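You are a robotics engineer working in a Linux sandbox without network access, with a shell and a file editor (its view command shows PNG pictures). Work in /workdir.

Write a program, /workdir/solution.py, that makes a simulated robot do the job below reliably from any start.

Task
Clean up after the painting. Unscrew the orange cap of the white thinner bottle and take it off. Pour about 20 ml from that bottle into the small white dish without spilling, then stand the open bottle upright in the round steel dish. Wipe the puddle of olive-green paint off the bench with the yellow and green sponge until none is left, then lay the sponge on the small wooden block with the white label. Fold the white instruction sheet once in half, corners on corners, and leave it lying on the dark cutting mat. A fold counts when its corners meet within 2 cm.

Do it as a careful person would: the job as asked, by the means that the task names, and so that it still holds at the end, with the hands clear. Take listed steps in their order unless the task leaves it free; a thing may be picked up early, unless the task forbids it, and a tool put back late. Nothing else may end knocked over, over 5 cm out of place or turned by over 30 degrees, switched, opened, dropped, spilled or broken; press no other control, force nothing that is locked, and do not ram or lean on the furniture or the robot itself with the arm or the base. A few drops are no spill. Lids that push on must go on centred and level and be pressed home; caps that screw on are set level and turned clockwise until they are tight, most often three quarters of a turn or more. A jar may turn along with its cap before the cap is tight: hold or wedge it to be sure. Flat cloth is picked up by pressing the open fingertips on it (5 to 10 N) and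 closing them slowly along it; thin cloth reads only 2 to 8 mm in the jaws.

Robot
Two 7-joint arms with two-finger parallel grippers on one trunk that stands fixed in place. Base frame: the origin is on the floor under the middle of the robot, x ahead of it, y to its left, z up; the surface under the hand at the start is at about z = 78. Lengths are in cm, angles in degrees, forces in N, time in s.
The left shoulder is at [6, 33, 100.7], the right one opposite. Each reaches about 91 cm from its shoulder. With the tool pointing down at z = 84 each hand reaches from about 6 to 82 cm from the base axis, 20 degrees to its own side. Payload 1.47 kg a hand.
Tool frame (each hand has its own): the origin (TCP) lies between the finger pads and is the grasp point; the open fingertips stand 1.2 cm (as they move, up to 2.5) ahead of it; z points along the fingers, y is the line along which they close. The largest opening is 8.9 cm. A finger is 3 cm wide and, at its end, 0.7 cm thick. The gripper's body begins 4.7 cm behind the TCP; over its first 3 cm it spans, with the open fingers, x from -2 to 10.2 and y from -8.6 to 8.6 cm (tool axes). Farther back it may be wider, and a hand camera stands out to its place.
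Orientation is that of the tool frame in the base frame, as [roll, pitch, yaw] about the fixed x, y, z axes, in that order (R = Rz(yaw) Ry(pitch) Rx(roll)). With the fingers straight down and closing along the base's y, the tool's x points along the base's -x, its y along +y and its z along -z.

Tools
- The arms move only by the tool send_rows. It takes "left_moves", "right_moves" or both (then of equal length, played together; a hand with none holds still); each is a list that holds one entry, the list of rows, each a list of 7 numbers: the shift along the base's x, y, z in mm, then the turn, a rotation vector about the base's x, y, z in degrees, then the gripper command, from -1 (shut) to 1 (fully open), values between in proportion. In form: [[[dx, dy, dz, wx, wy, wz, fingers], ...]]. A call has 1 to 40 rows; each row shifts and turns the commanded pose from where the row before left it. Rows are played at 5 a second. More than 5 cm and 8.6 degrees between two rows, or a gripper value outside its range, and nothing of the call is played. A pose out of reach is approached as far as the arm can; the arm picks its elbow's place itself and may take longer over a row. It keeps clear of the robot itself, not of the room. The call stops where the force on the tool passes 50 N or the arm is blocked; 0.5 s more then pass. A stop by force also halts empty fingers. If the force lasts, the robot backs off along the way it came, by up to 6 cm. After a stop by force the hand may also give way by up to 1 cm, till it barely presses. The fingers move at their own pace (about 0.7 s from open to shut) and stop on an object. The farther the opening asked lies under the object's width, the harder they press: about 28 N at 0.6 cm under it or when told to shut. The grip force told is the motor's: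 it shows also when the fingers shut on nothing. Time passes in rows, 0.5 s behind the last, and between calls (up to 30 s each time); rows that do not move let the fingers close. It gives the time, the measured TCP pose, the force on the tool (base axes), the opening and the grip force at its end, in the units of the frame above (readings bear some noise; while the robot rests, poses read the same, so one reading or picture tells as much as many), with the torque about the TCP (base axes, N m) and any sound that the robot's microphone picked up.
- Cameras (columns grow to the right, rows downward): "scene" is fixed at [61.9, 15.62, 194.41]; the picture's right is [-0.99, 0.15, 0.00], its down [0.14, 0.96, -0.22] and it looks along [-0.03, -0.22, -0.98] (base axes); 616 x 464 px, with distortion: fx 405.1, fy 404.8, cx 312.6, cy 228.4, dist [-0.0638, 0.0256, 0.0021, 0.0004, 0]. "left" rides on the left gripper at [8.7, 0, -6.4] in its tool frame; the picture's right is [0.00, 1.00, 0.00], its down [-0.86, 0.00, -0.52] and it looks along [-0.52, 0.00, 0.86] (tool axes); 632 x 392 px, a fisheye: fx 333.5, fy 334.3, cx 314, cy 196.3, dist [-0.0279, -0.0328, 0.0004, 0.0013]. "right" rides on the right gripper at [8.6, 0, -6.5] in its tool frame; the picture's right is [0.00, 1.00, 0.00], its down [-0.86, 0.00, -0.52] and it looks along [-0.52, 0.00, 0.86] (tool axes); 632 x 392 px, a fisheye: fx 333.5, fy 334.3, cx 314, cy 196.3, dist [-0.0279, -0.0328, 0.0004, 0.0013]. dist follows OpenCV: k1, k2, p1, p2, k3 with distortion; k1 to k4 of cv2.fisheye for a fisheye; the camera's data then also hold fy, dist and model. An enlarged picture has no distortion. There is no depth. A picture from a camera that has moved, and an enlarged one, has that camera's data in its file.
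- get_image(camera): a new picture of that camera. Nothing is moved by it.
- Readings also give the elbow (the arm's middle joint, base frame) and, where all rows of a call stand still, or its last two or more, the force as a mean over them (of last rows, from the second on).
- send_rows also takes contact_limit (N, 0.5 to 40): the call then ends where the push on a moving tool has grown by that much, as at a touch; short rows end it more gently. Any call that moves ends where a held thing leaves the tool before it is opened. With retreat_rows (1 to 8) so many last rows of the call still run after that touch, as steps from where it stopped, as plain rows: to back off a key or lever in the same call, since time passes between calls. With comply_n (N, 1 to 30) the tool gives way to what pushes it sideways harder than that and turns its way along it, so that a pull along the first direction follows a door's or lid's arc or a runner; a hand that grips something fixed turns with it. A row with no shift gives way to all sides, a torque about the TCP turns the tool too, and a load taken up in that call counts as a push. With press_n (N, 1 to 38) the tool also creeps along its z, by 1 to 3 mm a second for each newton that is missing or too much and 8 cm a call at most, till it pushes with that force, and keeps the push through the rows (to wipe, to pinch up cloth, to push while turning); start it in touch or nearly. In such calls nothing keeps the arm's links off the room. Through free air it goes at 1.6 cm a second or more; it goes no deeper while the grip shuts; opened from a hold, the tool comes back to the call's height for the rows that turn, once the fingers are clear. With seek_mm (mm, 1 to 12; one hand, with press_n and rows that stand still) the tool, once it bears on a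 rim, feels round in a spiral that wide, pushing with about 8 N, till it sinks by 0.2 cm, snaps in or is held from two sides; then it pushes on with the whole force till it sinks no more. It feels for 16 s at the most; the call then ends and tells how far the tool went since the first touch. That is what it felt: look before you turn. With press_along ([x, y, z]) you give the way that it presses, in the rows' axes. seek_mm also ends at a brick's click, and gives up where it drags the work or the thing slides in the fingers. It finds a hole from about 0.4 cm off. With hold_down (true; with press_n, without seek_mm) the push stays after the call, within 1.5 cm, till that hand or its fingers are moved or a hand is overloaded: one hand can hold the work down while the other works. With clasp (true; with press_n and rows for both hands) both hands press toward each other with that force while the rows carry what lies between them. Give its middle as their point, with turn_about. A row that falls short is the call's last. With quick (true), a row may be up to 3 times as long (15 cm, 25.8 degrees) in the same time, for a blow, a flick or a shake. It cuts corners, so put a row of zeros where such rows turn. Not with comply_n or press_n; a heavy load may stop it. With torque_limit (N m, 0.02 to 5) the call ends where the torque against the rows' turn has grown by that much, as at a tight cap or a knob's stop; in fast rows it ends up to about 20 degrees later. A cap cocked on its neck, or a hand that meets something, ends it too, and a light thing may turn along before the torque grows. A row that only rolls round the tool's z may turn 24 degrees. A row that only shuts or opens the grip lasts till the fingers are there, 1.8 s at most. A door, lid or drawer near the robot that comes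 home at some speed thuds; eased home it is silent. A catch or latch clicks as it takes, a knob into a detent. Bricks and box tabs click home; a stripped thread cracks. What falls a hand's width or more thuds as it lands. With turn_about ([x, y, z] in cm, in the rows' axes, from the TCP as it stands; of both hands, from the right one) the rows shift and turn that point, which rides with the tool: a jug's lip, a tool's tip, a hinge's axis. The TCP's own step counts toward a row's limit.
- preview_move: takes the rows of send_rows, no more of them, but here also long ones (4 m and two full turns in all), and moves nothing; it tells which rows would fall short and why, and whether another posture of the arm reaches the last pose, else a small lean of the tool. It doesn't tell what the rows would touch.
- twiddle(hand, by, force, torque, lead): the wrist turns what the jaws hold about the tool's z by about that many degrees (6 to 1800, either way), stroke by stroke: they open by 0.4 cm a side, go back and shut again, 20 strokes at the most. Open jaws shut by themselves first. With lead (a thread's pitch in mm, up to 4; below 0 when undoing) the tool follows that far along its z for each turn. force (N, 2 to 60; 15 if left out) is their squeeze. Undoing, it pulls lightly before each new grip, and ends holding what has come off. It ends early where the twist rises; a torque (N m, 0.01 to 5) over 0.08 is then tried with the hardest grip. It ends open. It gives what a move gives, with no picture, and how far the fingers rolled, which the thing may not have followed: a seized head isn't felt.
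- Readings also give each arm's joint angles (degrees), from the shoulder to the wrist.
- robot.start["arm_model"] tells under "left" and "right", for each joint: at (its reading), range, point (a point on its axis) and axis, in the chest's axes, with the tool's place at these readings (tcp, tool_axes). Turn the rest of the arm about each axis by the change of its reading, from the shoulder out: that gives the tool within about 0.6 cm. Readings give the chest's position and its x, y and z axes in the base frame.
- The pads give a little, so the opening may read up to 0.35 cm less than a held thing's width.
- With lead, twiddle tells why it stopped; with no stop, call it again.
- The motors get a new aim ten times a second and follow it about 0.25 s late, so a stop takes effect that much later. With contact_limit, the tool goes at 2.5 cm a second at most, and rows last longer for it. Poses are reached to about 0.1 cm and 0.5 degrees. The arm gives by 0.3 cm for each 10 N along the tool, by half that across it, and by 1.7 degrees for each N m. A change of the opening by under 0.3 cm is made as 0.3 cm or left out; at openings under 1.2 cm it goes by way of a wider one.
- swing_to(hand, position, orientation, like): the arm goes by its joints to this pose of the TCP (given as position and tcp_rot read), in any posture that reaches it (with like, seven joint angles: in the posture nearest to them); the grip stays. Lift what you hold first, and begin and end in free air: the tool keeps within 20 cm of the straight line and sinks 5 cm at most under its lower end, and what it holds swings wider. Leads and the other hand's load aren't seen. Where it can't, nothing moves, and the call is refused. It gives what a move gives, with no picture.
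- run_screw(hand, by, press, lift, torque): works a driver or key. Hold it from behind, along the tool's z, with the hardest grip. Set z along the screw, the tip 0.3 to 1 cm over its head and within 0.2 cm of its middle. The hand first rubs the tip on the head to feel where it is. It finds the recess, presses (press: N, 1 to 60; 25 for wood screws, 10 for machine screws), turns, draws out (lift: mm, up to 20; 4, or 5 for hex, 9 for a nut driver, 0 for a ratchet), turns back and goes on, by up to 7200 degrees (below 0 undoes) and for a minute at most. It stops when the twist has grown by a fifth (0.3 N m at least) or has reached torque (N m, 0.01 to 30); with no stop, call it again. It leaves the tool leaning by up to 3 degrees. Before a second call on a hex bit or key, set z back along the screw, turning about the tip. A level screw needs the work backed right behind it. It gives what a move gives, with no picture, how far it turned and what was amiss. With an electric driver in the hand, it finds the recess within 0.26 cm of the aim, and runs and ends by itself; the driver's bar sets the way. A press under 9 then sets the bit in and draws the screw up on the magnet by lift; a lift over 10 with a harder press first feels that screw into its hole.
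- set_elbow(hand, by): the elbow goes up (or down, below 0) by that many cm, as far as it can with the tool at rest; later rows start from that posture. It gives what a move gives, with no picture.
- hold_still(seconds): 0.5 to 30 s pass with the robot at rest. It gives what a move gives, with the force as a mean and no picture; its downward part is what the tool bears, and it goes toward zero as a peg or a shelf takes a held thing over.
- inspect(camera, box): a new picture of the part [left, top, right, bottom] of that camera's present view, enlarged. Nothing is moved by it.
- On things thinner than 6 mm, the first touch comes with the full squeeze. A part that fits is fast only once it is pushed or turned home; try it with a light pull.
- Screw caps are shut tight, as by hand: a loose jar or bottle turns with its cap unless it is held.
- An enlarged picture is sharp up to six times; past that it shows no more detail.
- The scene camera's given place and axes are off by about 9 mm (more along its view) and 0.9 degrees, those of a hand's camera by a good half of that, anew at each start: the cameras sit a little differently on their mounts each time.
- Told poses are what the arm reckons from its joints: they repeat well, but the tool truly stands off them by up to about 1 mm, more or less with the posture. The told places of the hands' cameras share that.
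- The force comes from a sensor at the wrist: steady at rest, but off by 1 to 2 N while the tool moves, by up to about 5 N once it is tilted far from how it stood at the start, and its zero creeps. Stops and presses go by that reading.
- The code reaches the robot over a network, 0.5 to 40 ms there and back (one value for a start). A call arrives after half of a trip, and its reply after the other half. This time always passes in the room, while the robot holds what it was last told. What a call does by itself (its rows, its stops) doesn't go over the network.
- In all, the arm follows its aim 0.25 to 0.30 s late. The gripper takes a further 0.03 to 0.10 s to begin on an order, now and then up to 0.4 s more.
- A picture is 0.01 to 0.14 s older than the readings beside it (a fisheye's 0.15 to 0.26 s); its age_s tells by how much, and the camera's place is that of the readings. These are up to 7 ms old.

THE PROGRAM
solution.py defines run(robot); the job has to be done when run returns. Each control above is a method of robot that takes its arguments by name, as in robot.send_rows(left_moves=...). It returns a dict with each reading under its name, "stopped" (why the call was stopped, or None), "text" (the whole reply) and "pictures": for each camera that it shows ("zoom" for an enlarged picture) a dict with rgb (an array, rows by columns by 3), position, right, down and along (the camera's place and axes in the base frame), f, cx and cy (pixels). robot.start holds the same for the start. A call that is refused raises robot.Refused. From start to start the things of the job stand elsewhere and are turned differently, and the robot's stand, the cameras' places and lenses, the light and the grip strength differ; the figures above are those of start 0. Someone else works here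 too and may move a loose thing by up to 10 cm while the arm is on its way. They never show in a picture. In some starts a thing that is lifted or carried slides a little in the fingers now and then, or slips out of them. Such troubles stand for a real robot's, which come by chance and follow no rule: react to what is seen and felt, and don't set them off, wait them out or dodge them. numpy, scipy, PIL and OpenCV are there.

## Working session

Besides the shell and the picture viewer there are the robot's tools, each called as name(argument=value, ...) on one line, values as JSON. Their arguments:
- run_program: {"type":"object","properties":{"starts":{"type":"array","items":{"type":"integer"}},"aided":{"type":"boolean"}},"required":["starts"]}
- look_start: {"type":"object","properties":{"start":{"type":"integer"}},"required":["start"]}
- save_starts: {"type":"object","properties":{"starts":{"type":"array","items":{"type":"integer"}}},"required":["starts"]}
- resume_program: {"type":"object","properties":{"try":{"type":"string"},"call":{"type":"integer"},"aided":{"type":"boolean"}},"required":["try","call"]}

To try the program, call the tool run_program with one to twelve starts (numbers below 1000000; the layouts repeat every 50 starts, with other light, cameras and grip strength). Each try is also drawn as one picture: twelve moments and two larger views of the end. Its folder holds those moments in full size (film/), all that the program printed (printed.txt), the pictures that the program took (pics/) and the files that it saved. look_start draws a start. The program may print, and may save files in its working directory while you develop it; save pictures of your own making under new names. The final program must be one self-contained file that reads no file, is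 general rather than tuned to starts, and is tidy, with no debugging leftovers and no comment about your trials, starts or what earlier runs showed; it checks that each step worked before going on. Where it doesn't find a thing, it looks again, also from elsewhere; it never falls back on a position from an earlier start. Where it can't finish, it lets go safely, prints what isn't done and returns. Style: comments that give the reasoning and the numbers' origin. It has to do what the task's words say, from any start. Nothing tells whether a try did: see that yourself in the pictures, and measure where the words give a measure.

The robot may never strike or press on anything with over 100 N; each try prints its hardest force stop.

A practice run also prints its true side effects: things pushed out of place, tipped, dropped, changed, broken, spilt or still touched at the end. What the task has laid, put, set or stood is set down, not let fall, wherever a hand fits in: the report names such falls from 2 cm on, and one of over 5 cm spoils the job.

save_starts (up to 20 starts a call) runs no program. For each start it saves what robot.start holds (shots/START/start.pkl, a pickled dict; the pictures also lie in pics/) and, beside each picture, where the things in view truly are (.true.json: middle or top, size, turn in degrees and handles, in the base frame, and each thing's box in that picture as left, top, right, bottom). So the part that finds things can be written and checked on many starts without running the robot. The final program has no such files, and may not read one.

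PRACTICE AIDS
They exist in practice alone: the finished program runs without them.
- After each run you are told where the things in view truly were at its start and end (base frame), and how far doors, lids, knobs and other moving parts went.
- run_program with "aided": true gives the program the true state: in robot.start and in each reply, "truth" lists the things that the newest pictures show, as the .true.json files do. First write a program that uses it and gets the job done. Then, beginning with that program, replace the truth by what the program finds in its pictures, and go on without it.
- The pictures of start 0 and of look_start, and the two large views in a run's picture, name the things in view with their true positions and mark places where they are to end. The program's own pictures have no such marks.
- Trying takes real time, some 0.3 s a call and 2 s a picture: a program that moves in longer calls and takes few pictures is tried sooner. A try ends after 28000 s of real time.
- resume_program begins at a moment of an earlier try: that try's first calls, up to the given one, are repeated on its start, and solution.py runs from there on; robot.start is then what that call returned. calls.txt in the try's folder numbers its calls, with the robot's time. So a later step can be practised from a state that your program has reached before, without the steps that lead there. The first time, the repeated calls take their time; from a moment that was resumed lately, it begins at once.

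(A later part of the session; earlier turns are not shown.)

```bash
cd /workdir; cat src/d_calib.py src/e_find.py src/f_room.py
```

```text
from a_geom import *
from b_view import *

BENCH = 78.0


class Plan:
    """A picture redrawn as a map of the level z, `cell` cm a pixel; rows go along x, columns along y."""

    def __init__(self, view, middle, half, z, cell):
        half = np.broadcast_to(half, 2)
        self.origin, self.cell, self.z = np.asarray(middle[:2]) - half, cell, z
        rows, columns = np.mgrid[:int(2 * half[0] / cell), :int(2 * half[1] / cell)]
        self.points = self.place(rows, columns)
        self.pixels = view.project(self.points).astype(np.float32)
        self.rgb = self.draw(view.rgb)
        self.seen = self.draw(view.usable) > 0.99

    def draw(self, image):
        return cv2.remap(image, self.pixels[..., 0], self.pixels[..., 1], cv2.INTER_LINEAR)

    def place(self, row, column):
        return np.stack(np.broadcast_arrays(self.origin[0] + row * self.cell,
                                            self.origin[1] + column * self.cell, self.z), -1)


def texture(plan):
    """The fine pattern of a map, free of shading."""
    grey = np.log(plan.rgb.astype(np.float32).sum(-1) + 30)
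    return np.clip(cv2.GaussianBlur(grey, (0, 0), 1.0) - cv2.GaussianBlur(grey, (0, 0), 5), -0.08, 0.08)


def peak(score):
    """The row and column of an array's maximum, to a fraction of a pixel; None on its border."""
    row, column = np.unravel_index(np.argmax(score), score.shape)
    if not (0 < row < score.shape[0] - 1 and 0 < column < score.shape[1] - 1):
        return None
    lines = score[row - 1:row + 2, column], score[row, column - 1:column + 2]
    return np.array([row, column]) + [(a - c) / (2 * (a - 2 * b + c) - 1e-9) for a, b, c in lines]


def shared_marks(first, second, patch=14, search=22):
    """Pairs of places at which two maps show the same mark on the bench."""
    (a, pattern_a, bare_a), (b, pattern_b, bare_b) = first, second
    both = cv2.erode((bare_a & bare_b).astype(np.uint8), np.ones((2 * patch + 1,) * 2), borderValue=0)
    reach = patch + search
    both[:reach], both[-reach:], both[:, :reach], both[:, -reach:] = 0, 0, 0, 0
    corners = cv2.goodFeaturesToTrack(pattern_a, 120, 0.001, 12, mask=both, blockSize=15)
    for column, row in [] if corners is None else corners[:, 0].astype(int):
        score = cv2.matchTemplate(pattern_b[row - reach:row + reach + 1, column - reach:column + reach + 1],
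                                  pattern_a[row - patch:row + patch + 1, column - patch:column + patch + 1],
                                  cv2.TM_CCOEFF_NORMED)
        best = peak(score)
        if best is None or score.max() < 0.6:
            continue
        # Wood grain matches itself all along its run: only a peak that stands alone is a mark.
        rows, columns = np.indices(score.shape)
        if score[np.hypot(rows - best[0], columns - best[1]) > 5].max() < score.max() - 0.06:
            yield a.place(row, column), b.place(row + best[0] - search, column + best[1] - search)


def calibrate(shots):
    """Finds how the two hand cameras truly sit on their mounts. `shots` are (side, view) with the
    hands turned different ways; with the right mounts, all put a mark at the same place."""
    maps = []
    for _, view in shots:
        plan = Plan(view, (50, 0), (32, 64), BENCH, 0.125)
        red, green, blue = np.moveaxis(cv2.blur(plan.rgb, (9, 9)).astype(float), -1, 0)
        near = np.linalg.norm(plan.points - view.position, axis=-1) < 62
        maps.append((plan, texture(plan), plan.seen & near & (red + green > 2.5 * blue)))
    groups = []
    for i in range(len(shots)):
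        for j in range(i):
            pairs = np.array(list(shared_marks(maps[i], maps[j])))
            if len(pairs):
                groups.append([(shots[k][0], shots[k][1], shots[k][1].project(pairs[:, n]))
                               for n, k in enumerate((i, j))])

    def misses(mounts):
        mount = {"left": mounts[:6], "right": mounts[6:]}
        places = [[View(view.picture, mount[side]).on_level(pixels, BENCH) for side, view, pixels in group]
                  for group in groups]
        return np.concatenate([(a - b)[:, :2] for a, b in places])

    mounts = np.zeros(12)
    if not groups:
        raise Trouble("the cameras see no marks on the bench")
    # The mounts are off by about half a cm and half a degree: a weak pull toward zero.
    for scale in (0.6, 0.25, 0.08):
        mounts = least_squares(lambda m: np.r_[misses(m).ravel(), 0.1 * m], mounts,
                               loss="cauchy", f_scale=scale).x
    miss = np.linalg.norm(misses(mounts), axis=1)
    print('  calib', len(miss), (miss < 0.2).sum(), np.median(miss).round(3), mounts)  #DEV
    return {"left": mounts[:6], "right": mounts[6:]}
from d_calib import *


# -------------------------------------------------------------- finding things

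# Each test gives 0 to 1 for every pixel. Redness reads about 0.3 on the cap, 0.11 on the bench,
# 0.05 on the block, 0 on white and steel, -0.25 on paint and -0.65 on the sponge's green side;
# warmth about 0.73 on wood, 0.2 on steel and 0.1 on white; light 0 on wood and 0.85 on paper.

def orange(redness, warmth, light):
    return ramp(redness, 0.14, 0.25)


def grey(redness, warmth, light):
    return ramp(warmth, 0.58, 0.32) * ramp(redness, -0.2, -0.1)


def white(redness, warmth, light):
    return grey(redness, warmth, light) * ramp(light, -0.6, -0.15)


def paper(redness, warmth, light):
    return ramp(warmth, 0.45, 0.2) * ramp(light, 0.2, 0.65)


def green(redness, warmth, light):
    return ramp(redness, -0.28, -0.48)


def olive(redness, warmth, light):
    return ramp(redness, 0.0, -0.16) * ramp(warmth, 0.15, 0.35)


def tan(redness, warmth, light):
    return ramp(redness, 0.12, 0.04) * ramp(redness, -0.15, -0.05) * ramp(warmth, 0.3, 0.45)


def wood(redness, warmth, light):
    return ramp(np.abs(redness - 0.1), 0.12, 0.08) * ramp(warmth, 0.25, 0.4) * ramp(light, -1.2, -0.9)


def circle(radius, z):
    return np.array([at(radius * heading(angle), z) for angle in range(0, 360, 10)])


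def oblong(length, width, z, corner=0.01):
    """A rectangle with rounded corners, its length along x."""
    ring = circle(corner, z)
    return ring + np.sign(circle(1, 0) + [1e-6, 1e-6, 0]) * [length / 2 - corner, width / 2 - corner, 0]


class Shape:
    """A convex thing as its level outlines, the top one first, and the test for its colour.
    A pose is (x, y, turn); `period` is the turn that leaves it the same, 0 if it is round."""

    def __init__(self, name, colour, outlines, period=0):
        self.name, self.colour, self.outlines, self.period = name, colour, outlines, period
        self.top = outlines[0][0, 2]
        self.radius = np.hypot(*outlines[0][:, :2].T).max()

    def raised(self, by):
        return Shape(self.name, self.colour, [outline + by * Z for outline in self.outlines], self.period)

    def placed(self, pose, points=None):
        points = np.concatenate(self.outlines) if points is None else points
        return points @ matrix(Z * pose[2]).T + at(pose, 0)

    def silhouette(self, pose, view, count=64):
        """Points along its outline as the camera sees it, on the level of its top, and their normals."""
        rays = self.placed(pose) - view.position
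        flat = view.position + rays * ((self.top - view.position[2]) / rays[:, 2])[:, None]
        hull = flat[cv2.convexHull(flat[:, :2].astype(np.float32), returnPoints=False)[:, 0]]
        hull = np.roll(hull, -np.argmax(hull @ heading(pose[2] + 33)), 0)
        hull = np.vstack([hull, hull[:1]])
        run = np.r_[0, np.cumsum(np.linalg.norm(np.diff(hull, axis=0), axis=1))]
        ring = np.stack([np.interp(np.linspace(0, run[-1], count + 1), run, column) for column in hull.T], -1)
        normals = np.cross(np.diff(ring, axis=0), Z)
        return (ring[1:] + ring[:-1]) / 2, normals / np.linalg.norm(normals, axis=1)[:, None]

    def contrast(self, pose, view, image):
        """How much more it has its colour just inside the outline than just outside, and the
        share of the outline that is in sight."""
        edge, normals = self.silhouette(pose, view)
        gaps = np.array([0.06, 0.15, 0.3, 0.5])[:, None, None]
        inside, outside = (view.sample(image, edge + side * gaps * normals) for side in (-1, 1))
        seen = inside[..., 1] * outside[..., 1]
        return (seen * (inside[..., 0] - outside[..., 0])).sum() / (seen.sum() + 1), seen.mean()

    def images(self, views):
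        return [np.dstack([self.colour(*view.tints), view.usable]).astype(np.float32) for view in views]

    def guesses(self, views, images, middle, half, count):
        """The best matches of its top face on the map that the views make together."""
        cell = 0.25
        rows, columns = np.mgrid[:int(2 * half[0] / cell), :int(2 * half[1] / cell)]
        points = np.dstack([middle[0] - half[0] + rows * cell, middle[1] - half[1] + columns * cell,
                            np.full(rows.shape, self.top)])
        total = np.zeros(rows.shape + (2,), np.float32)
        for view, image in zip(views, images):
            weight = (30 / np.linalg.norm(points - view.position, axis=-1)) ** 2
            total += view.sample(image * image[..., 1:], points) * weight[..., None]
        level = np.where(total[..., 1] > 0.05, total[..., 0] / (total[..., 1] + 1e-6), 0.3).astype(np.float32)
        size = int((self.radius + 1.5) / cell)
        turns = np.arange(0, max(self.period, 1), 10 if self.radius < 10 else 3)
        scores = []
        for turn in turns:
            face = np.zeros((2 * size + 1,) * 2, np.uint8)
            corners = self.placed((0, 0, turn), self.outlines[0])[:, 1::-1] / cell + size
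            cv2.fillPoly(face, [np.round(corners * 16).astype(np.int32)], 1, shift=4)
            border = cv2.dilate(face, cv2.getStructuringElement(cv2.MORPH_ELLIPSE, (9, 9))) - face
            scores.append(cv2.filter2D(level, -1, face / face.sum() - border / border.sum()))
        best, turn = np.max(scores, 0), turns[np.argmax(scores, 0)]
        peaks = np.argwhere((best == ndimage.maximum_filter(best, 13)) & (best > max(0.15, 0.5 * best.max())))
        peaks = sorted(map(tuple, peaks), key=lambda index: -best[index])[:count]
        return [np.r_[points[index][:2], turn[index]] for index in peaks]

    def fit(self, views, images, pose):
        """The pose near a guess that fits the views best, and its contrast. Near views count more."""
        weights = [self.contrast(pose, view, image)[1] for view, image in zip(views, images)]
        used = [(view, image, weight / np.sum((at(pose, self.top) - view.position) ** 2))
                for view, image, weight in zip(views, images, weights) if weight > 0.55]
        used = sorted(used, key=lambda entry: -entry[2])[:5]
        if not used:
            return pose, 0.0
        steps = np.diag([0.3, 0.3, 20 / self.radius])[:3 if self.period else 2]

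        def cost(change):
            return -np.average([self.contrast(pose + change @ steps, view, image)[0] for view, image, _ in used],
                               weights=[weight for *_, weight in used])

        result = minimize(cost, np.zeros(len(steps)), method="Nelder-Mead", options={
            "initial_simplex": np.vstack([np.zeros(len(steps)), np.eye(len(steps))]), "xatol": 0.04, "fatol": 1})
        return pose + result.x @ steps, -result.fun

    def matches(self, views, middle, half, count=4):
        """Its likely poses within `half` of a middle, with their contrasts, the best first."""
        images = self.images(views)
        half = np.broadcast_to(half, 2) + self.radius
        found = [self.fit(views, images, pose) for pose in self.guesses(views, images, middle, half, count)]
        return sorted(found, key=lambda match: -match[1])


# Sizes and heights in cm, as measured on the things.
CAP = Shape("cap", orange, [circle(1.27, 89.9), circle(1.3, 88.5)])
DISH = Shape("white dish", white, [circle(3.38, 80.25), circle(2.4, BENCH)])
STEEL = Shape("steel dish", grey, [circle(5.45, 82.15)])
SPONGE = Shape("sponge", green, [oblong(9.3, 6.3, 81.2, 0.8), oblong(9.3, 6.3, 80.6, 0.8)], 180)
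LABEL = Shape("block's label", white, [oblong(7.0, 2.8, 79.75)], 180)
BLOCK = Shape("block", tan, [oblong(14.0, 10.0, 79.75)], 180)
SHEET = Shape("sheet", paper, [oblong(29.7, 21.0, 78.2)], 180)


def tone_of(views):
    """How a camera shows the bench: the median of its wood-coloured pixels."""
    logs = np.concatenate([view.logs[view.usable > 0][::7] for view in views])
    return np.median(logs[(logs[:, 0] > 0.15) & (logs[:, 1] < -0.2)], axis=0)
from e_find import *
from c_hand import *


# ---------------------------------------------------------- what stands where

FOUND = 0.22  # the least outline contrast that counts as the thing; a clear view gives about 0.6

# What each thing takes up: half length, half width, corner radius and top.
BOTTLE = "the open bottle"
ROOM_TAKEN = {BOTTLE: (0, 0, 2.2, 91.0), CAP: (0, 0, 2.2, 89.9), DISH: (0, 0, 3.4, 80.3),
              STEEL: (0, 0, 5.5, 82.2), SPONGE: (4.2, 2.7, 0.5, 81.2), BLOCK: (7, 5, 0, 79.8),
              SHEET: (14.85, 10.5, 0, 78.4)}


def hand_points(pos, rot, width):
    """Points on the gripper's outside: fingers, knuckles, body and camera."""
    side, tip = width / 2, tip_ahead(width)
    half = [(x, y, z) for x in (-1.5, 1.5) for y, z in
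            ((side, tip), (side + 0.8, tip), (side + 1.5, -2.0), (6.3 + 0.26 * width, -5.0))]
    half += [(x, y, -7.0) for x in (-3.8, 0, 3.8) for y in (0, 3.0, 6.0)]
    half += [(x, 2.0, z) for x in (7.0, 10.2) for z in (-4.7, -8.0)]
    return pos + np.vstack([half, np.multiply(half, [1, -1, 1])]) @ rot.T


class Room:
    """Where the things are, as last seen, and where the bench is bare."""

    def __init__(self):
        self.poses, self.lookalikes, self.taken = {}, {}, dict(ROOM_TAKEN)
        self.bench = self.bare = self.puddle = None

    def map_bench(self, views):
        plans = [Plan(view, (48, 0), (32, 62), BENCH, 0.5) for view in views]
        votes = sum(plan.seen * plan.draw(wood(*view.tints)) for plan, view in zip(plans, views))
        self.bench = plans[0].points
        bare = votes > 0.5 * sum(plan.seen for plan in plans) + 0.01
        self.bare = ndimage.binary_closing(bare, np.ones((3, 3)))  # closes the joints between planks
        paint = sum(plan.seen * plan.draw(olive(*view.tints)) for plan, view in zip(plans, views))
        paint = ndimage.binary_opening(paint > 0.5 * sum(plan.seen for plan in plans) + 0.01, np.ones((3, 3)))
        labels, count = ndimage.label(paint)
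        self.puddle = self.bench[labels == 1 + np.argmax(np.bincount(labels[paint] - 1))] if count else None

    def learn(self, shape, views, middle=(48, 0), half=(28, 56)):
        """Searches the views for a thing; true if it is there."""
        matches = (LABEL if shape is BLOCK else shape).matches(views, middle, half)
        others = self.lookalikes.get(shape, [])
        matches = [(pose, score) for pose, score in matches
                   if score > FOUND and all(apart(pose, other) > 4 for other in others)]
        if not matches:
            return False
        pose = matches[0][0]
        if shape is BLOCK:
            # The label lies across one end, 5 cm from the middle; the block's tan tells which end.
            ends = [np.r_[pose[:2] + 5 * heading(pose[2] + side)[:2], pose[2] + side] for side in (-90, 90)]
            images = BLOCK.images(views)
            pose = max(ends, key=lambda end: sum(BLOCK.contrast(end, view, image)[0]
                                                 for view, image in zip(views, images)))
        if shape not in self.poses:
            self.lookalikes[shape] = [other for other, _ in matches[1:] if apart(other, matches[0][0]) > 7]
        self.poses[shape] = pose
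        print('  found', shape.name, pose, [round(s, 2) for _, s in matches])  #DEV
        return True

    def refind(self, shape, views):
        """Looks for a thing where it was, then as far round as someone may have moved it."""
        return any(self.learn(shape, views, self.poses[shape], half) for half in
                   ((7, 17) if shape is BLOCK else (1.5, 12)))

    def gaps(self, shape, points):
        """The level distance of points from a thing's outline; below 0 over it."""
        *half, radius, _ = self.taken[shape]
        pose = self.poses[shape]
        out = np.abs((points - at(pose, 0)) @ matrix(Z * pose[2]))[..., :2] - half
        return np.linalg.norm(np.maximum(out, 0), axis=-1) + np.minimum(out.max(-1), 0) - radius

    def clearance(self, points, without=()):
        """How near a set of points, or each of an array of sets, comes to any thing but those named."""
        nearest = np.inf
        for shape in self.poses:
            if shape not in without:
                gaps, over = self.gaps(shape, points), points[..., 2] - self.taken[shape][3]
                nearest = np.minimum(nearest, np.where(over > 0, np.hypot(np.maximum(gaps, 0), over), gaps).min(-1))
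        return nearest

    def highest(self, points, margin, without=()):
        """The highest top within `margin` of the points, seen from above."""
        return max([BENCH] + [self.taken[shape][3] for shape in self.poses
                              if shape not in without and self.gaps(shape, points).min() < margin])

    def free_spot(self, radius, cost, without=()):
        """The cheapest spot with that much bare bench round it, or else nearly that much."""
        free = self.bare.copy()
        for shape in self.poses:
            gaps = self.gaps(shape, self.bench)
            free = free | (gaps < 1.5) if shape in without else free
        for shape in self.poses:
            if shape not in without:
                free &= self.gaps(shape, self.bench) > 0
        # The floor looks like the bench, so keep behind the line that the things stand on.
        free &= self.bench[..., 0] > min(pose[0] for pose in self.poses.values()) - 2
        room = ndimage.distance_transform_edt(free) * 0.5
        costs = cost(self.bench) + 10 * np.maximum(radius - room, 0) + np.where(room > radius - 1.5, 0, np.inf)
        if not np.isfinite(costs.min()):
            raise Trouble("there is no free place on the bench")
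        return self.bench[np.unravel_index(np.argmin(costs), costs.shape)]
```

```bash
cd /workdir; cat src/g_liquid.py; sed -n 1,290p src/h_job.py
```

```text
from f_room import *


# ------------------------------------------------- the bottle's mouth and the dish

MOUTH = 0.97  # inner radius of the neck


def find_mouth(view, pos, rot):
    """Fits the open mouth, dark inside its white ring. `pos` is where it is expected, and the x
    of `rot` the bottle's axis; it may have slid and tipped in the plane of x and z, as between
    jaws. Returns its middle and axes, or None if it isn't there."""
    light = cv2.GaussianBlur(view.logs[..., 2], (0, 0), 1.0)
    ring = circle(1, 0)[:, [2, 0, 1]]

    def placed(change):
        return pos + rot @ change[:3], rot @ matrix(Y * change[3])

    def contrast(middles, axes, gaps=(0.02, 0.045)):
        def brightness(radius):
            return view.sample(light, np.atleast_2d(middles)[:, None] + radius * ring @ axes.T)
        return np.mean([np.clip(brightness(MOUTH + gap) - brightness(MOUTH - 2 * gap), -0.2, 0.7).mean(1)
                        for gap in gaps], 0)

    def refine(start):
        fit = minimize(lambda change: -contrast(*placed(change))[0], start, method="Nelder-Mead", options={
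            "initial_simplex": np.vstack([start, start + np.diag([0.1, 0.05, 0.05, 2])]), "xatol": 0.01, "fatol": 1})
        print('  mouth', fit.x, round(-fit.fun, 2))  #DEV
        return placed(fit.x) if -fit.fun > 0.2 else None

    shifts = np.mgrid[-1.6:1.61:0.16, -0.2:0.21:0.1, -1.2:1.21:0.06].reshape(3, -1).T
    tips = np.arange(-15, 16, 5)
    scores = np.array([contrast(pos + shifts @ rot.T, rot @ matrix(Y * tip), [0.05]) for tip in tips])
    tip, shift = np.unravel_index(np.argmax(scores), scores.shape)
    return refine(np.r_[shifts[shift], tips[tip]])


# The dish's inside, measured on enlarged pictures: depth under the rim and radius, in cm.
WALL_DEPTH, WALL_RADIUS = [0.0, 1.66, 1.89], [3.24, 2.75, 2.1]


def volume_at(depth):
    """The ml in the dish when the surface lies that deep under the rim."""
    depths = np.linspace(min(depth, WALL_DEPTH[-1]), WALL_DEPTH[-1], 60)
    return float(np.mean(np.pi * np.interp(depths, WALL_DEPTH, WALL_RADIUS) ** 2) * (depths[-1] - depths[0]))


def find_rim(view, pose):
    """The middle of the dish's rim. Its size in the picture gives its distance, so that the
    thinner's depth is measured against the rim itself."""
    whiteness = view.tints[1]
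    rays, radii = circle(1, 0), np.linspace(3.0, 3.75, 76)
    middle = at(pose, DISH.top)
    points = middle + rays[:, None] * radii[:, None]
    rise = np.diff(cv2.blur(view.sample(whiteness, points), (3, 1)), axis=1)
    inside = view.sample(view.usable, points).min(1) > 0.99
    sharp = inside & (rise.max(1) > 0.035)
    if sharp.sum() < 12:
        return None
    edge = (points[np.arange(len(rays)), rise.argmax(1)] + rays * 0.005)[sharp]
    x, y, radius = least_squares(lambda c: np.hypot(edge[:, 0] - c[0], edge[:, 1] - c[1]) - c[2],
                                 [*middle[:2], DISH.radius], loss="cauchy", f_scale=0.02).x
    return view.position + (np.array([x, y, DISH.top]) - view.position) * DISH.radius / radius


DEPTHS = np.arange(0.12, 2.2, 0.01)  # past the floor's depth they run in across the floor


def wall_tint(view, rim, away):
    """Green over red down the dish's wall, for a fan of directions that the bottle doesn't hide."""
    radii = np.interp(DEPTHS, [*WALL_DEPTH, 2.2], [*WALL_RADIUS, 1.2])
    rays = np.array([heading(away + turn) for turn in range(-110, 111, 4)])
    points = rim + rays[:, None] * radii[:, None] - Z * np.minimum(DEPTHS, WALL_DEPTH[-1])[:, None]
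    return np.ma.array(view.sample(-view.logs[..., 0], points), mask=view.sample(view.usable, points) < 0.99)


def poured(tint, empty):
    """The ml in the dish. The thinner is nearly clear, but tints what lies under it by 0.02 to
    0.05 against the empty dish; its edge is where half of that sets in."""
    change = np.ma.median(tint - empty, axis=0).filled(0)
    change = ndimage.median_filter(change - np.median(change[DEPTHS < 0.35]), 7)
    floor = np.median(change[DEPTHS > WALL_DEPTH[-1]])
    if floor < 0.008:
        return 0.0
    dry = np.flatnonzero((change < floor / 2) & (DEPTHS < WALL_DEPTH[-1]))
    return volume_at(DEPTHS[dry[-1]])
from g_liquid import *


# --------------------------------------------------------------------- the job

# Where the hands meet: both reach it, and the right one can point level there.
MEETING, APPROACH = np.array([52.0, 12.0, 98.0]), 44.0
BOTTLE_HEIGHT = 11.6


def plan_wipe(paint, rooms):
    """Picks a turn of the hand and landing places, as cells of 0.25 cm, that bring the paint under
    the sponge. `rooms` tells for each turn where the sponge may go."""
    plans = []
    for camera, allowed in rooms.items():
        along, across = np.moveaxis(np.abs(np.mgrid[-22:23, -22:23].T @ matrix(-Z * camera)[:2, :2].T / 4), -1, 0)
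        inset = np.minimum(4.5 - along, 3.0 - across).T
        rest, stops = paint.copy(), []
        while len(stops) < 4:
            # Paint well inside the sponge's outline is taken up best.
            gain = cv2.filter2D(rest, -1, np.sqrt(np.clip(inset, 0, 3)), borderType=cv2.BORDER_CONSTANT) * allowed
            stop = np.unravel_index(np.argmax(gain), gain.shape)
            if gain[stop] < 0.01:
                break
            stops.append(stop)
            landing = np.zeros_like(rest)
            landing[stop] = 1
            rest = rest * (cv2.filter2D(landing, -1, 1.0 * (inset > 0), borderType=cv2.BORDER_CONSTANT) < 0.5)
        plans.append((rest.sum() / paint.sum() * 20 + len(stops) + abs(camera - 45) / 300, camera, allowed, stops))
    return min(plans, key=lambda plan: plan[0])[1:]


class Job:

    def __init__(self, robot):
        state = dict(robot.start)
        self.left, self.right = Hand(robot, state, "left"), Hand(robot, state, "right")
        self.room = Room()
        self.log = []  #DEV
        self.mouth = np.array([6.1, 0.0, 0.0]), np.eye(3)  # in the right tool's frame

    def other(self, hand):
        return self.right if hand is self.left else self.left

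    # ---- looking

    def survey(self):
        """Looks over the bench from three sides with each hand, fits the cameras and finds the things."""
        hands = self.left, self.right
        shots = [(hand.side, hand.first_sight[0]) for hand in hands]
        for hand in hands:
            hand.travel(np.array([33.0, 28.0 * hand.sign, 112.0]), pointing(-170 * hand.sign))
            shots.append((hand.side, hand.look()))
        for hand in hands:
            for pos, rot in (([42.0, 10.0 * hand.sign, 110.0], pointing(-90 * hand.sign)),
                             ([40.0, 22.0 * hand.sign, 110.0], pointing(0, 31))):
                hand.travel(np.array(pos), rot)
                shots.append((hand.side, hand.look()))
            hand.park()
        mounts = calibrate(shots)
        views = []
        for hand in hands:
            own = [view for side, view in shots if side == hand.side]
            hand.mount, hand.tone = mounts[hand.side], tone_of(own)
            views += [View(view.picture, hand.mount, hand.tone) for view in own]
        self.room.map_bench(views)
        for shape in CAP, DISH, STEEL, SPONGE, BLOCK, SHEET:
            self.room.learn(shape, views)

    def place_of(self, shape):
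        """The thing's pose; if it hasn't been seen yet, the free hands look from other places."""
        if shape not in self.room.poses:
            views = []
            for hand in self.left, self.right:
                if not hand.carrying:
                    for y in 44.0, 24.0, 4.0:
                        hand.travel(np.array([34.0, y * hand.sign, 108.0]), pointing(0, 10))
                        views.append(hand.look())
                    hand.park()
            if not self.room.learn(shape, views):
                raise Trouble(f"the {shape.name} can't be found")
        return self.room.poses[shape]

    def spot(self, hand, shape):
        """Finds the thing anew from where the hand is; failing that, from higher up on either side."""
        old, pos, rot = self.room.poses[shape], hand.pos, hand.rot
        views = [hand.look()]
        if self.room.refind(shape, views):
            return self.room.poses[shape]
        hand.rise(108)
        for side in 1, -1:
            camera = hand.outward(old) + 70 * side
            hand.travel(at(pos, 108), pointing(camera, 8) if not hand.carrying else pointing(camera))
            views.append(hand.look())
        if not self.room.refind(shape, views[1:]):
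            raise Trouble(f"the {shape.name} is no longer where it was")
        hand.travel(at(pos, 108), rot)
        return self.room.poses[shape]

    # ---- taking and setting down

    def roomiest(self, hand, pos, cameras, opening, without):
        """Of the given sides for the camera, the one that leaves the gripper most room. Among
        roomy ones, that which keeps the last joint nearest to the middle of its range."""
        def merit(camera):
            room = self.room.clearance(hand_points(pos, pointing(camera), opening), without)
            twist = abs(wrap(camera - hand.outward(pos)))
            return min(room, 2.5) - twist / 180 - 10 * (twist > 165)
        return pointing(max(cameras, key=merit))

    def take(self, hand, shape, z, opening, squeeze, width, cameras):
        """Takes a thing from above with the TCP at height z. False if it lies out of that hand's reach."""
        hover = max(shape.top + 6.5, 94.0)
        for _ in range(5):
            pose = self.place_of(shape)
            if not hand.reaches(pose):
                hand.rise(CLEAR)
                return False
            rot = self.roomiest(hand, at(pose, z), cameras(pose), opening, [shape])
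            hand.opening = opening
            if apart(hand.pos, pose) > 2:
                hand.rise(CLEAR)
                hand.travel(at(pose, CLEAR), rot)
            hand.travel(at(pose, hover), rot)
            seen = self.spot(hand, shape)
            if apart(seen, pose) > 1.5 or shape.period and abs(wrap(seen[2] - pose[2], shape.period)) > 10:
                continue
            rot = self.roomiest(hand, at(seen, z), cameras(seen), opening, [shape])
            hand.travel(at(seen, hover - 2), rot)
            if not hand.move(at(seen, z), step=0.5, contact_limit=4) and hand.hold(squeeze, width):
                return True
            hand.release(opening)
            hand.move(at(seen, hover), step=2)
        raise Trouble(f"the {shape.name} can't be gripped")

    def set_down(self, hand, spot, z, opening):
        """Lowers the load till it bears, which it should at height z, and lets go. If it bears
        at another height it is lifted again, and the result is false."""
        hand.move(at(spot, z + 2.5), step=2)
        touched = hand.touch(4.0, limit=2.5)
        print('  set down', touched, hand.pos[2] - z)  #DEV
        if not touched or not -1.0 < hand.pos[2] - z < 1.3:
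            hand.shift(Z * 5, step=2)
            return False
        hand.release(opening)
        hand.shift(Z * 3, step=1.5)
        hand.rise(CLEAR)
        return True

    def carry(self, hand, spot, rot, underside, radius, shape):
        """Carries a load, whose underside hangs that far under the TCP, just over what is in its way."""
        way = np.linspace(hand.pos, at(spot, hand.pos[2]), 40)
        z = self.room.highest(way, radius + 2, [shape]) + 1.5 + underside
        for pos in way[::4]:
            while self.room.clearance(hand_points(at(pos, z), rot, hand.width), [shape]) < 5 and z < CLEAR:
                z += 1
        hand.rise(z, step=2)
        hand.travel(at(spot, max(z, hand.pos[2])), rot, step=2.5, turn=6)

    def middle_spot(self, shape, radius):
        """A free spot that both hands reach well, near to where the thing lies."""
        def cost(points):
            spans = [np.linalg.norm((points - hand.shoulder)[..., :2], axis=-1) for hand in (self.left, self.right)]
            near = np.linalg.norm(points[..., :2] - self.room.poses[shape][:2], axis=-1)
            return near + 5 * np.maximum(np.maximum(*spans) - 61, 0)
        return self.room.free_spot(radius, cost, [shape])

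    # ---- the bottle

    def bring_bottle(self):
        """The right hand moves the bottle into the left one's reach."""
        right, grip = self.right, 85.9  # the fingers on the straight part, the cap 0.7 cm under the palm
        self.left.park()
        if not self.take(right, CAP, grip, 7.5, 0, 4.35, lambda pose: range(0, 360, 15)):
            raise Trouble("the bottle is out of reach")
        spot = self.middle_spot(CAP, 5)
        rot = self.roomiest(right, at(spot, grip), range(0, 360, 15), 7.5, [CAP])
        self.carry(right, spot, rot, grip - BENCH, 2.2, CAP)
        if not self.set_down(right, spot, grip, 7.5):
            raise Trouble("the bottle can't be set down")
        self.room.poses[CAP] = at(spot, 0)
        right.park()

    def uncap(self):
        """The left hand lifts the bottle by its cap; the right one holds it while the left unscrews."""
        left, right = self.left, self.right
        for _ in range(3):
            if self.take(left, CAP, 90.6, 5.5, 0, 2.56, lambda pose: [APPROACH - 90]):
                break
            self.bring_bottle()
        else:
            raise Trouble("the bottle stays out of reach")
        over = MEETING + 7.1 * Z  # the right hand then grips 5.5 cm above the bottom, at the middle
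        left.rise(over[2] - 6, step=2.5)
        left.travel(over, pointing(APPROACH - 90), step=2.5)
        del self.room.poses[CAP]
        level, ahead = pointing(APPROACH, 90), heading(APPROACH)
        right.opening = OPEN
        right.travel(np.array([42.0, -25.0, 108.0]), pointing(APPROACH, 30))
        right.travel(MEETING - 9 * ahead + 2 * Z, pointing(APPROACH, 50))
        right.travel(MEETING - 7 * ahead, level)
        right.move(MEETING, level, step=1.5)
        if not right.hold(0, 4.35):
            raise Trouble("the right hand doesn't get hold of the bottle")
        left.carrying = False
        for _ in range(8):
            # Short turns keep the left camera away from the right one.
            why = left.call("twiddle", hand="left", by=-150, force=30, torque=1.5, lead=-3)["stopped"] or ""
            print('  twiddle', why[:80], left.width, left.reading("force"), right.reading("force"))  #DEV
            if "come off" in why:
                break
        else:
            raise Trouble("the cap doesn't come off")
        left.opening, left.carrying = 0, True
        left.shift(3 * Z, step=1)

    def put_cap_aside(self):
        left = self.left

        def cost(points):
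            # Far enough to the left to keep the two arms apart.
            return np.linalg.norm(points[..., :2] - [40, 45], axis=-1) + np.where(points[..., 1] > 22, 0, np.inf)

        spot = self.room.free_spot(8, cost)
        rot = self.roomiest(left, at(spot, 80.6), range(-45, 46, 15), 4.5, [])
        left.travel(at(spot, CLEAR + 4), rot)
        if not self.set_down(left, spot, 80.5, 4.5):
            raise Trouble("the cap can't be set down")
        self.room.poses[CAP], self.room.taken[CAP] = at(spot, 0), (0, 0, 1.3, 79.5)
        left.park()

    def see_mouth(self, view=None):
        """Notes how the open bottle sits in the right hand; it can slide in the jaws."""
        right = self.right
        pos, rot = right.pos + right.rot @ self.mouth[0], right.rot @ self.mouth[1]
        found = find_mouth(view or right.zoom(pos, 3), pos, rot)
        if found is None:
            raise Trouble("the bottle's open mouth isn't in sight")
        self.mouth = right.rot.T @ (found[0] - right.pos), right.rot.T @ found[1]

    def holding(self, mouth, way, tilt):
        """The right hand's pose that has the bottle's mouth there, tilted that far toward an azimuth."""
        tipped = np.degrees(np.arctan2(-self.mouth[1][2, 0], self.mouth[1][0, 0]))
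        rot = pointing(way, 90 - tilt - tipped)
        return mouth - rot @ self.mouth[0], rot

    def pouring(self, tilt, lift=0.0, aside=0.0):
        """The pose that pours into the dish at that tilt."""
        right, dish = self.right, at(self.room.poses[DISH], 0)
        # The wrist, 27 cm behind the lip as the hand comes in level, has to stay 35 cm from the shoulder.
        span = apart(dish, right.shoulder)
        way = right.outward(dish) + np.degrees(np.arccos(np.clip((span ** 2 + 27 ** 2 - 35 ** 2) / (54 * span), -1, 1)))
        sin, cos = np.sin(np.radians(tilt)), np.cos(np.radians(tilt))
        # The stream leaves the lip a little forward, so the lip stays 0.4 cm short of the middle.
        lip = dish - 0.4 * heading(way) + aside * heading(way + 90)
        under = self.room.highest(lip - np.outer(range(4, 13), heading(way)), 3, [DISH])
        lip[2] = max(84.0, max(under, 79.8) + 1 + BOTTLE_HEIGHT * cos + 1.2 * sin) + lift
        return self.holding(lip + MOUTH * (Z * sin - heading(way) * cos), way, tilt), way

    def go_to_dish(self):
        """Brings the bottle, still too upright to run, over the dish as it stands now."""
        right = self.right
        for _ in range(4):
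            before = self.room.poses[DISH]
            for aside, lift in (9, 4), (-9, 4), (12, 14), (-12, 14):  # beside it, or the bottle would hide it
                right.travel(*self.pouring(45, lift, aside)[0], step=2.5, turn=5)
                if self.room.refind(DISH, [right.look()]):
                    break
            else:
                raise Trouble("the white dish is no longer where it was")
            if apart(before, self.room.poses[DISH]) < 3:
                break
        right.travel(*self.pouring(45, lift=2)[0], step=2.5, turn=5)

    def pour(self):
        """Tilts the bottle step by step, and reads the level in the dish after each."""
        right = self.right
        self.place_of(DISH)
        self.see_mouth()
        right.travel(MEETING, pointing(APPROACH, 45), turn=5)
        self.go_to_dish()
        tilt, empty, ml = 66.0, None, 0.0
        try:
            while ml < 19.0:
                if tilt > 110:
                    raise Trouble(f"the bottle gave only {ml:.0f} ml")
                tint = self.tilt_to(tilt)
                empty = tint if empty is None else empty
                ml = poured(tint, empty)
                print('  tilt', tilt, round(ml, 1), right.state['time_s'])  #DEV
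```

```bash
cd /workdir; sed -n 290,480p src/h_job.py; cat src/i_fold.py; cat dev.py data.py
```

```text
                print('  tilt', tilt, round(ml, 1), right.state['time_s'])  #DEV
                # Once it runs, a degree gives up to 4.5 ml, and takes some seconds over it.
                tilt += 5 if tilt < 75 else 2 if ml < 3 else np.clip((20 - ml) / 7, 0.4, 1.6)
            print('  settled', poured(self.tilt_to(tilt - 9, 4), empty), poured(self.tilt_to(tilt - 9, 4), empty))  #DEV
        finally:
            if right.carrying:
                right.path([self.pouring(t)[0] for t in (tilt - 10, 60, 45)] + [self.pouring(45, lift=6)[0]],
                           step=2, turn=4)

    def tilt_to(self, tilt, wait=2.0):
        """Tilts the bottle over the dish, lets it run, and gives the tint of the dish's wall."""
        right = self.right
        for _ in range(3):
            pose, way = self.pouring(tilt)
            right.move(*pose, step=1.5, turn=2)
            time.sleep(wait)
            view = right.zoom(at(self.room.poses[DISH], DISH.top), 4.8)
            self.see_mouth(view)
            rim = find_rim(view, self.room.poses[DISH])
            self.log.append((tilt, way, view.picture, right.mount, right.tone, self.room.poses[DISH], self.mouth, right.pos, right.rot, right.state['time_s']))  #DEV
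            if rim is not None and apart(rim, self.room.poses[DISH]) < 0.5:
                self.room.poses[DISH] = at(rim, 0)
                return wall_tint(view, rim, way)
            right.path([self.pouring(60)[0], self.pouring(45, lift=2)[0]], step=2, turn=6)
            self.go_to_dish()
        raise Trouble("the white dish isn't seen under the bottle")

    def stand_bottle(self):
        """The left hand takes the open bottle by its neck and stands it in the steel dish."""
        left, right = self.left, self.right
        self.place_of(STEEL)
        mouth = MEETING + 6.1 * Z
        right.travel(MEETING, pointing(APPROACH, 45), step=2.5, turn=5)
        right.travel(*self.holding(mouth, APPROACH, 0), turn=5)
        self.see_mouth()
        right.move(*self.holding(mouth, APPROACH, 0), step=1)
        left.opening = 4.5
        left.travel(mouth + 6 * Z, pointing(APPROACH))
        left.move(mouth + Z, step=1.5)  # the fingertips then cover the neck's 1.5 cm
        if not left.hold(0, 2.05):
            raise Trouble("the left hand doesn't get hold of the neck")
        right.release(OPEN)
        right.shift(-7 * heading(APPROACH), step=2)
        right.travel(np.array([42.0, -25.0, 108.0]), pointing(APPROACH))
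        right.park()
        z = 79.4 + BOTTLE_HEIGHT + 1  # the dish's floor is raised by 1.4 cm
        for _ in range(4):
            pose = self.room.poses[STEEL]
            camera = left.outward(pose) - 30
            # The hanging bottle hides what is under it, so the dish is first brought under the camera.
            left.travel(at(pose, z + 5) - 8 * heading(camera), pointing(camera), step=2.5, turn=6)
            seen = self.spot(left, STEEL)
            if apart(seen, pose) > 2:
                continue
            left.move(at(seen, z + 5), step=2)
            if self.set_down(left, seen, z, 5):
                break
        else:
            raise Trouble("the bottle can't be stood in the steel dish")
        self.room.poses[BOTTLE] = at(seen, 0)
        mouth = at(seen, z - 1)
        if find_mouth(left.zoom(mouth, 3.5), mouth, pointing(camera, 90)) is None:
            raise Trouble("the bottle doesn't stand upright in the steel dish")
        left.park()

    # ---- the paint

    def take_sponge(self):
        """Ends with the sponge in the right hand; the left one fetches it if need be."""
        def take(hand):
            # Across its narrow side, squeezed by a quarter: a harder grip pops it out.
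            return self.take(hand, SPONGE, 81.3, OPEN, 4.4, 4.6, lambda pose: [pose[2], pose[2] + 180])

        left, right = self.left, self.right
        for _ in range(3):
            if take(right):
                del self.room.poses[SPONGE]
                right.shift(Z * 5.5, step=1.5)
                return
            right.park()
            if not take(left):
                break
            spot = self.middle_spot(SPONGE, 6.5)
            cameras = [camera for camera in range(0, 360, 15) if abs(wrap(camera - right.outward(spot), 180)) < 91]
            rot = self.roomiest(left, at(spot, 81.3), cameras, OPEN, [SPONGE])
            self.carry(left, spot, rot, 4.0, 5.5, SPONGE)
            if not self.set_down(left, spot, 81.8, OPEN):
                raise Trouble("the sponge can't be set down")
            self.room.poses[SPONGE] = np.r_[spot[:2], azimuth(rot[:, 0])]
            left.park()
        raise Trouble("the sponge is out of reach")

    def paint_left(self, middle):
        """The places where the left camera sees paint, on a grid round the puddle's middle."""
        view = self.left.zoom(middle, 15)
        plan = Plan(view, middle, 13, BENCH, 0.0625)
        redness, warmth, _ = (plan.draw(tint) for tint in view.tints)
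        bench = plan.seen.copy()
        sight = plan.points - view.position
        for shape in self.room.poses:  # a thing hides the bench behind it as well
            for z in np.linspace(BENCH, self.room.taken[shape][3], 4):
                bench &= self.room.gaps(shape, view.position + sight * ((z - view.position[2]) / sight[..., 2:])) > 0.6
        bench &= (plan.points - at(self.room.poses[SHEET], 0)) @ heading(wrap(self.room.poses[SHEET][2], 180)) < -14  # short of the mat
        self.log.append(('paint', plan.rgb, redness, warmth, bench))  #DEV
        paint = bench & (redness < np.median(redness[bench]) - 0.075) & (warmth > 0.3)
        paint = ndimage.binary_opening(paint, np.ones((2, 2)))
        return plan.points[::4, ::4], paint.reshape(len(paint) // 4, 4, -1, 4).mean((1, 3))

    def wiping_room(self, grid, camera):
        """Where the sponge's middle may go, with the hand turned that way."""
        points = grid[::2, ::2, None]
        outline = oblong(9.4, 6.6, 0, 0.5)[::3] @ matrix(Z * camera).T
        outline = np.vstack([outline, (outline + np.roll(outline, 1, 0)) / 2])
        hand = hand_points(Z * 3.5, pointing(camera), 4.6)
        room = np.minimum(self.room.clearance(points + outline) - 0.5, self.room.clearance(points + hand) - 1.2)
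        room = np.minimum(room, self.room.gaps(SHEET, points + outline).min(-1) - 1.0)
        return cv2.resize(room, grid.shape[1::-1]) > 0

    def wipe(self):
        left, right, room = self.left, self.right, self.room
        if room.puddle is None:
            raise Trouble("no puddle was found")
        middle = room.puddle.mean(0)
        self.take_sponge()
        aside = at(middle - 17 * Y, 87.5)
        right.rise(87.5)
        right.travel(aside, right.rot, step=2.5)
        left.travel(*vantage(middle, 52, pointing(90, -25)))
        for round_ in range(9):
            grid, paint = self.paint_left(middle)
            print('  paint', round_, round(paint.sum() / 16, 3), right.state['time_s'])  #DEV
            if paint.sum() == 0:
                return
            camera, allowed, stops = plan_wipe(paint, {camera: self.wiping_room(grid, camera) for camera in range(-90, 181, 30)})
            print('  plan', camera, [grid[stop][:2] for stop in stops])  #DEV
            if not stops:
                break
            rot = pointing(camera)
            right.travel(aside, rot)
            for stop in stops:
                self.rub(grid[stop], grid[allowed], rot, 2.5 if round_ == 0 else 1.5)
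            right.travel(aside, rot, step=2.5)
        raise Trouble(f"about {paint.sum() / 16:.1f} square cm of paint are left")

    def rub(self, spot, allowed, rot, radius):
        """Lands the sponge on the paint, which soaks up the bulk, and then wipes in slow rounds:
        a straight or fast stroke would only push beads of paint ahead of it."""
        right = self.right
        right.path([(at(spot, 87.0), rot), (at(spot, 82.6), rot)], step=2.5)
        if not right.touch(2.5, limit=2):
            raise Trouble("the sponge doesn't meet the bench")
        wanted = [spot + heading(angle) * radius * min(angle / 270, 1, (720 - angle) / 90) for angle in range(45, 721, 45)]
        way = [allowed[np.argmin(np.linalg.norm(allowed - point, axis=1))] for point in wanted]
        right.path([(at(point, right.pos[2]), rot) for point in way], step=0.7, press_n=4)
        right.move(at(right.pos, 87.0), step=1.5)

    def lay_sponge(self):
        right = self.right
        self.left.park()
        z = 81.8 + BLOCK.top - BENCH
        for _ in range(4):
            pose = self.place_of(BLOCK)
            label = at(pose, 0) - 5 * heading(pose[2])
            rot = self.roomiest(right, at(pose, z), [pose[2], pose[2] + 180], OPEN, [BLOCK])
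            # The sponge hides what is under it, so the label is first brought under the camera.
            right.rise(88)
            right.travel(at(label - 4 * rot[:, 0], 96), rot, step=2.5, turn=6)
            seen = self.spot(right, BLOCK)
            if apart(seen, pose) > 2 or abs(wrap(seen[2] - pose[2])) > 15:
                continue
            right.move(at(seen, z + 5), step=2)
            if self.set_down(right, seen, z, OPEN):
                break
        else:
            raise Trouble("the sponge can't be laid on the block")
        view = right.look()
        lying = SPONGE.raised(BLOCK.top - BENCH).matches([view], seen, 4)
        print('  lying', lying[:1], seen)  #DEV
        if not lying or lying[0][1] < FOUND or apart(lying[0][0], seen) > 2.5:
            raise Trouble("the sponge doesn't lie on the block")
        self.room.taken[BLOCK] = (*ROOM_TAKEN[BLOCK][:3], 83.0)
        right.park()
from h_job import *


class Fold:
    """Folds the near half of the sheet over onto the far half. Places on the sheet are given
    as: along it from the near edge, to the left of its middle line, and up from the bench."""

    def __init__(self, job):
        self.job, self.left, self.right, self.room = job, job.left, job.right, job.room

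    @property
    def turn(self):
        return wrap(self.room.poses[SHEET][2], 180)

    def place(self, along, left, up=0.0):
        return at(self.room.poses[SHEET], BENCH + up) + matrix(Z * self.turn) @ [along - 14.85, left, 0]

    def tips(self, place, rot, width=0.0):
        """The pose that has the fingertips at that place."""
        return self.place(*place) - rot[:, 2] * tip_ahead(width), rot

    def leaning(self, toward, lean, camera):
        return pointing(self.turn + toward + camera, lean, self.turn + toward)

    def note(self, tag, *hands):  #DEV
        views = {hand.side: hand.look() for hand in hands}  #DEV
        truth = [t for t in self.left.state.get('truth', []) if t['name'] == 'instruction sheet']  #DEV
        corners = np.array(truth[0]['own_corners']) if truth else None  #DEV
        self.job.log.append((tag, {side: (v.picture, getattr(self, side).mount, v.tone) for side, v in views.items()}, corners,  #DEV
                             self.room.poses[SHEET].copy(), {h.side: (h.pos, h.rot, h.width) for h in (self.left, self.right)}))  #DEV
        if truth:  #DEV
            local = (corners - self.place(0, 0)) @ matrix(Z * self.turn)  #DEV
            print(' ', tag, local.round(1).tolist(), self.left.reading('force'), self.right.reading('force'))  #DEV
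        return corners  #DEV

    def level(self, free_moment):
        """Rolls the left hand till both fingertips bear alike, which the wrist's torque tells."""
        left = self.left
        for _ in range(6):
            left.grip(OPEN, rows=3, press_n=8)
            axis = left.rot[:, 0]
            off = -100 * (left.reading("moment") - free_moment) @ axis / max(left.reading("force")[2], 1)
            if abs(off) < 1.5:
                return
            left.send([np.r_[0, 0, 0, axis * -0.8 * np.clip(off / 4.8, -1, 1)]], press_n=8)

    def run(self):
        left, right = self.left, self.right
        left.opening, right.opening = OPEN, 0
        rot = pointing(self.turn)
        left.travel(self.place(5, 0, 20), rot)
        left.move(self.place(5, 0, 2.5))
        free_moment = left.reading("moment")
        left.touch(3)
        drag = self.place(-2, -1.5) - self.place(0, 0)
        left.shift(drag, step=0.5, press_n=3)
        self.room.poses[SHEET] = self.room.poses[SHEET] + drag
        self.level(free_moment)
        left.grip(7.1, rows=6, press_n=8)
        blade = self.leaning(0, 42, 90)
        right.travel(*self.tips((-10, -3, 16), blade))
        right.travel(*self.tips((-4, 0, 6), blade))
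        self.note('arch0', right)
        right.move(*self.tips((-2.5, 0, 0.75), blade), step=2)
        self.note('arch1', right)
        right.move(*self.tips((1.4, 0, 0.75), blade), step=1)
        self.note('in', right)
        left.shift(2 * Z, step=1)
        left.opening = 0
        left.shift(self.place(2, 2, 6) - self.place(0, 0))
        hold = self.leaning(-65, 40, 90)
        left.travel(*self.tips((19, 7.5, 16), pointing(self.turn, 25)))
        self.note('far', left, right)
        left.travel(*self.tips((20, 7.5, 6), hold))
        left.move(*self.tips((20, 7.5, 1.5), hold))
        left.touch(2, limit=4)
        left.shift(-0.4 * Z)
        right.move(*self.tips((3, 0, 2.5), blade), step=1)
        fork = self.leaning(0, 40, 0)
        right.move(*self.tips((3.5, 0, 3.5), fork), step=1)
        self.note('rolled', right)
        right.opening = OPEN
        right.move(*self.tips((3.5, 0, 3.5), fork, OPEN))
        right.grip(OPEN)
        self.note('fork', right)
        right.path([self.tips(place, fork, OPEN) for place in ((7, 0, 5), (10, 0, 7.5))], step=1)
        left.shift(2 * Z, step=1)
        left.shift(self.place(0, 10, 6) - self.place(0, 0))
        left.travel(*vantage(self.place(27, 3), 32, self.leaning(-65, 40, 0)))
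        self.note('up', left, right)
        right.path([self.tips(place, fork, OPEN) for place in ((15, 0, 8.5), (19, 0, 7.5), (22.5, 0, 4.5))], step=1)
        self.note('over', left, right)
        right.move(*self.tips((23.5, 0, 1.5), fork, OPEN), step=1)
        corners = self.note('down', left, right)
        error = at((corners[2] + corners[3] - corners[0] - corners[1]) / 2, 0)
        right.shift(error, step=0.5)
        self.note('aligned', left, right)
        right.touch(1.8)
        self.note('pressed', left, right)
        pin = self.leaning(-70, 40, 90)
        left.travel(*self.tips((25, 16, 8), pin))
        left.move(*self.tips((25.5, 8.6, 2), pin), step=1, contact_limit=3)
        left.touch(2.2, limit=4)
        left.shift(-0.5 * Z)
        right.shift(self.place(-2, -2, 5) - self.place(0, 0), step=1)
        self.note('pinned', right)
        thumb = self.leaning(0, 25, 90)
        right.opening = 0
        right.move(*self.tips((17, -2, 8), thumb))
        for along, side in (17.2, 0), (17.2, -6), (17.2, 6), (15.8, 6), (15.8, 3), (15.8, 0), (15.8, -3), (15.8, -6), (15.8, -9):
            right.path([self.tips((along + 0.7, side, 5 if along > 17 else 3), thumb), self.tips((along, side, 0.9), thumb)], step=1.5)
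            right.move(*self.tips((along, side, -0.1), thumb), step=0.5)
            print('  dab', along, side, right.reading('force'))  #DEV
            right.shift(3 * Z)
        left.shift(2 * Z, step=1)
        left.shift(self.place(0, 8, 8) - self.place(0, 0))
        right.shift(self.place(0, -12, 8) - self.place(0, 0))
        right.park()
        left.travel(*vantage(self.place(22, 0), 34, pointing(self.turn - 10, 31)))
        self.note('end', left)
        left.park()
import sys,time
sys.path.insert(0,'/workdir/src')
from c_hand import *
np.set_printoptions(precision=2,suppress=True,linewidth=170)
def hands(robot):
    st=dict(robot.start); L,R=Hand(robot,st,'left'),Hand(robot,st,'right')
    for h in (L,R): h.opening=0 if h.reading('gripper_force')>10 else h.width
    return st,L,R
def tr(st,name):
    for t in st.get('truth',[]):
        if t['name']==name: return t
def show(h,tag=''):
    print(tag,h.side,'t',h.state['time_s'],'p',h.pos,'F',h.reading('force'),'w',h.width,'q',h.reading('joint angles').round())
def ortho(view,c,half,z=78,res=0.05):
    g=np.arange(-half,half,res); P=np.stack(np.broadcast_arrays(c[0]+g[:,None],c[1]+g[None,:],z),-1)
    return view.colours(P)
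def save(name,rgb): cv2.imwrite(name,np.ascontiguousarray(rgb[:,:,::-1]))
import sys,pickle,glob; sys.path.insert(0,'/workdir')
from dev import *
def load(s): return pickle.load(open(f'/workdir/runs/022_start{s}/data.pkl','rb'))
STARTS=[0,5,8,9,12,16,19,21,27,33,35,36]
def sheetimg(ims,cols,labels=None):
    h=max(i.shape[0] for i in ims); w=max(i.shape[1] for i in ims); rows=(len(ims)+cols-1)//cols
    o=np.zeros((rows*h,cols*w,3),np.uint8)
    for k,i in enumerate(ims):
        if i.ndim==2: i=np.dstack([i]*3)
        i=np.ascontiguousarray(i.astype(np.uint8))
        if labels: cv2.putText(i,str(labels[k]),(3,14),0,0.5,(255,255,0),1)
        o[k//cols*h:k//cols*h+i.shape[0],k%cols*w:k%cols*w+i.shape[1]]=i
    save('/workdir/tmp/m.png',o)
```

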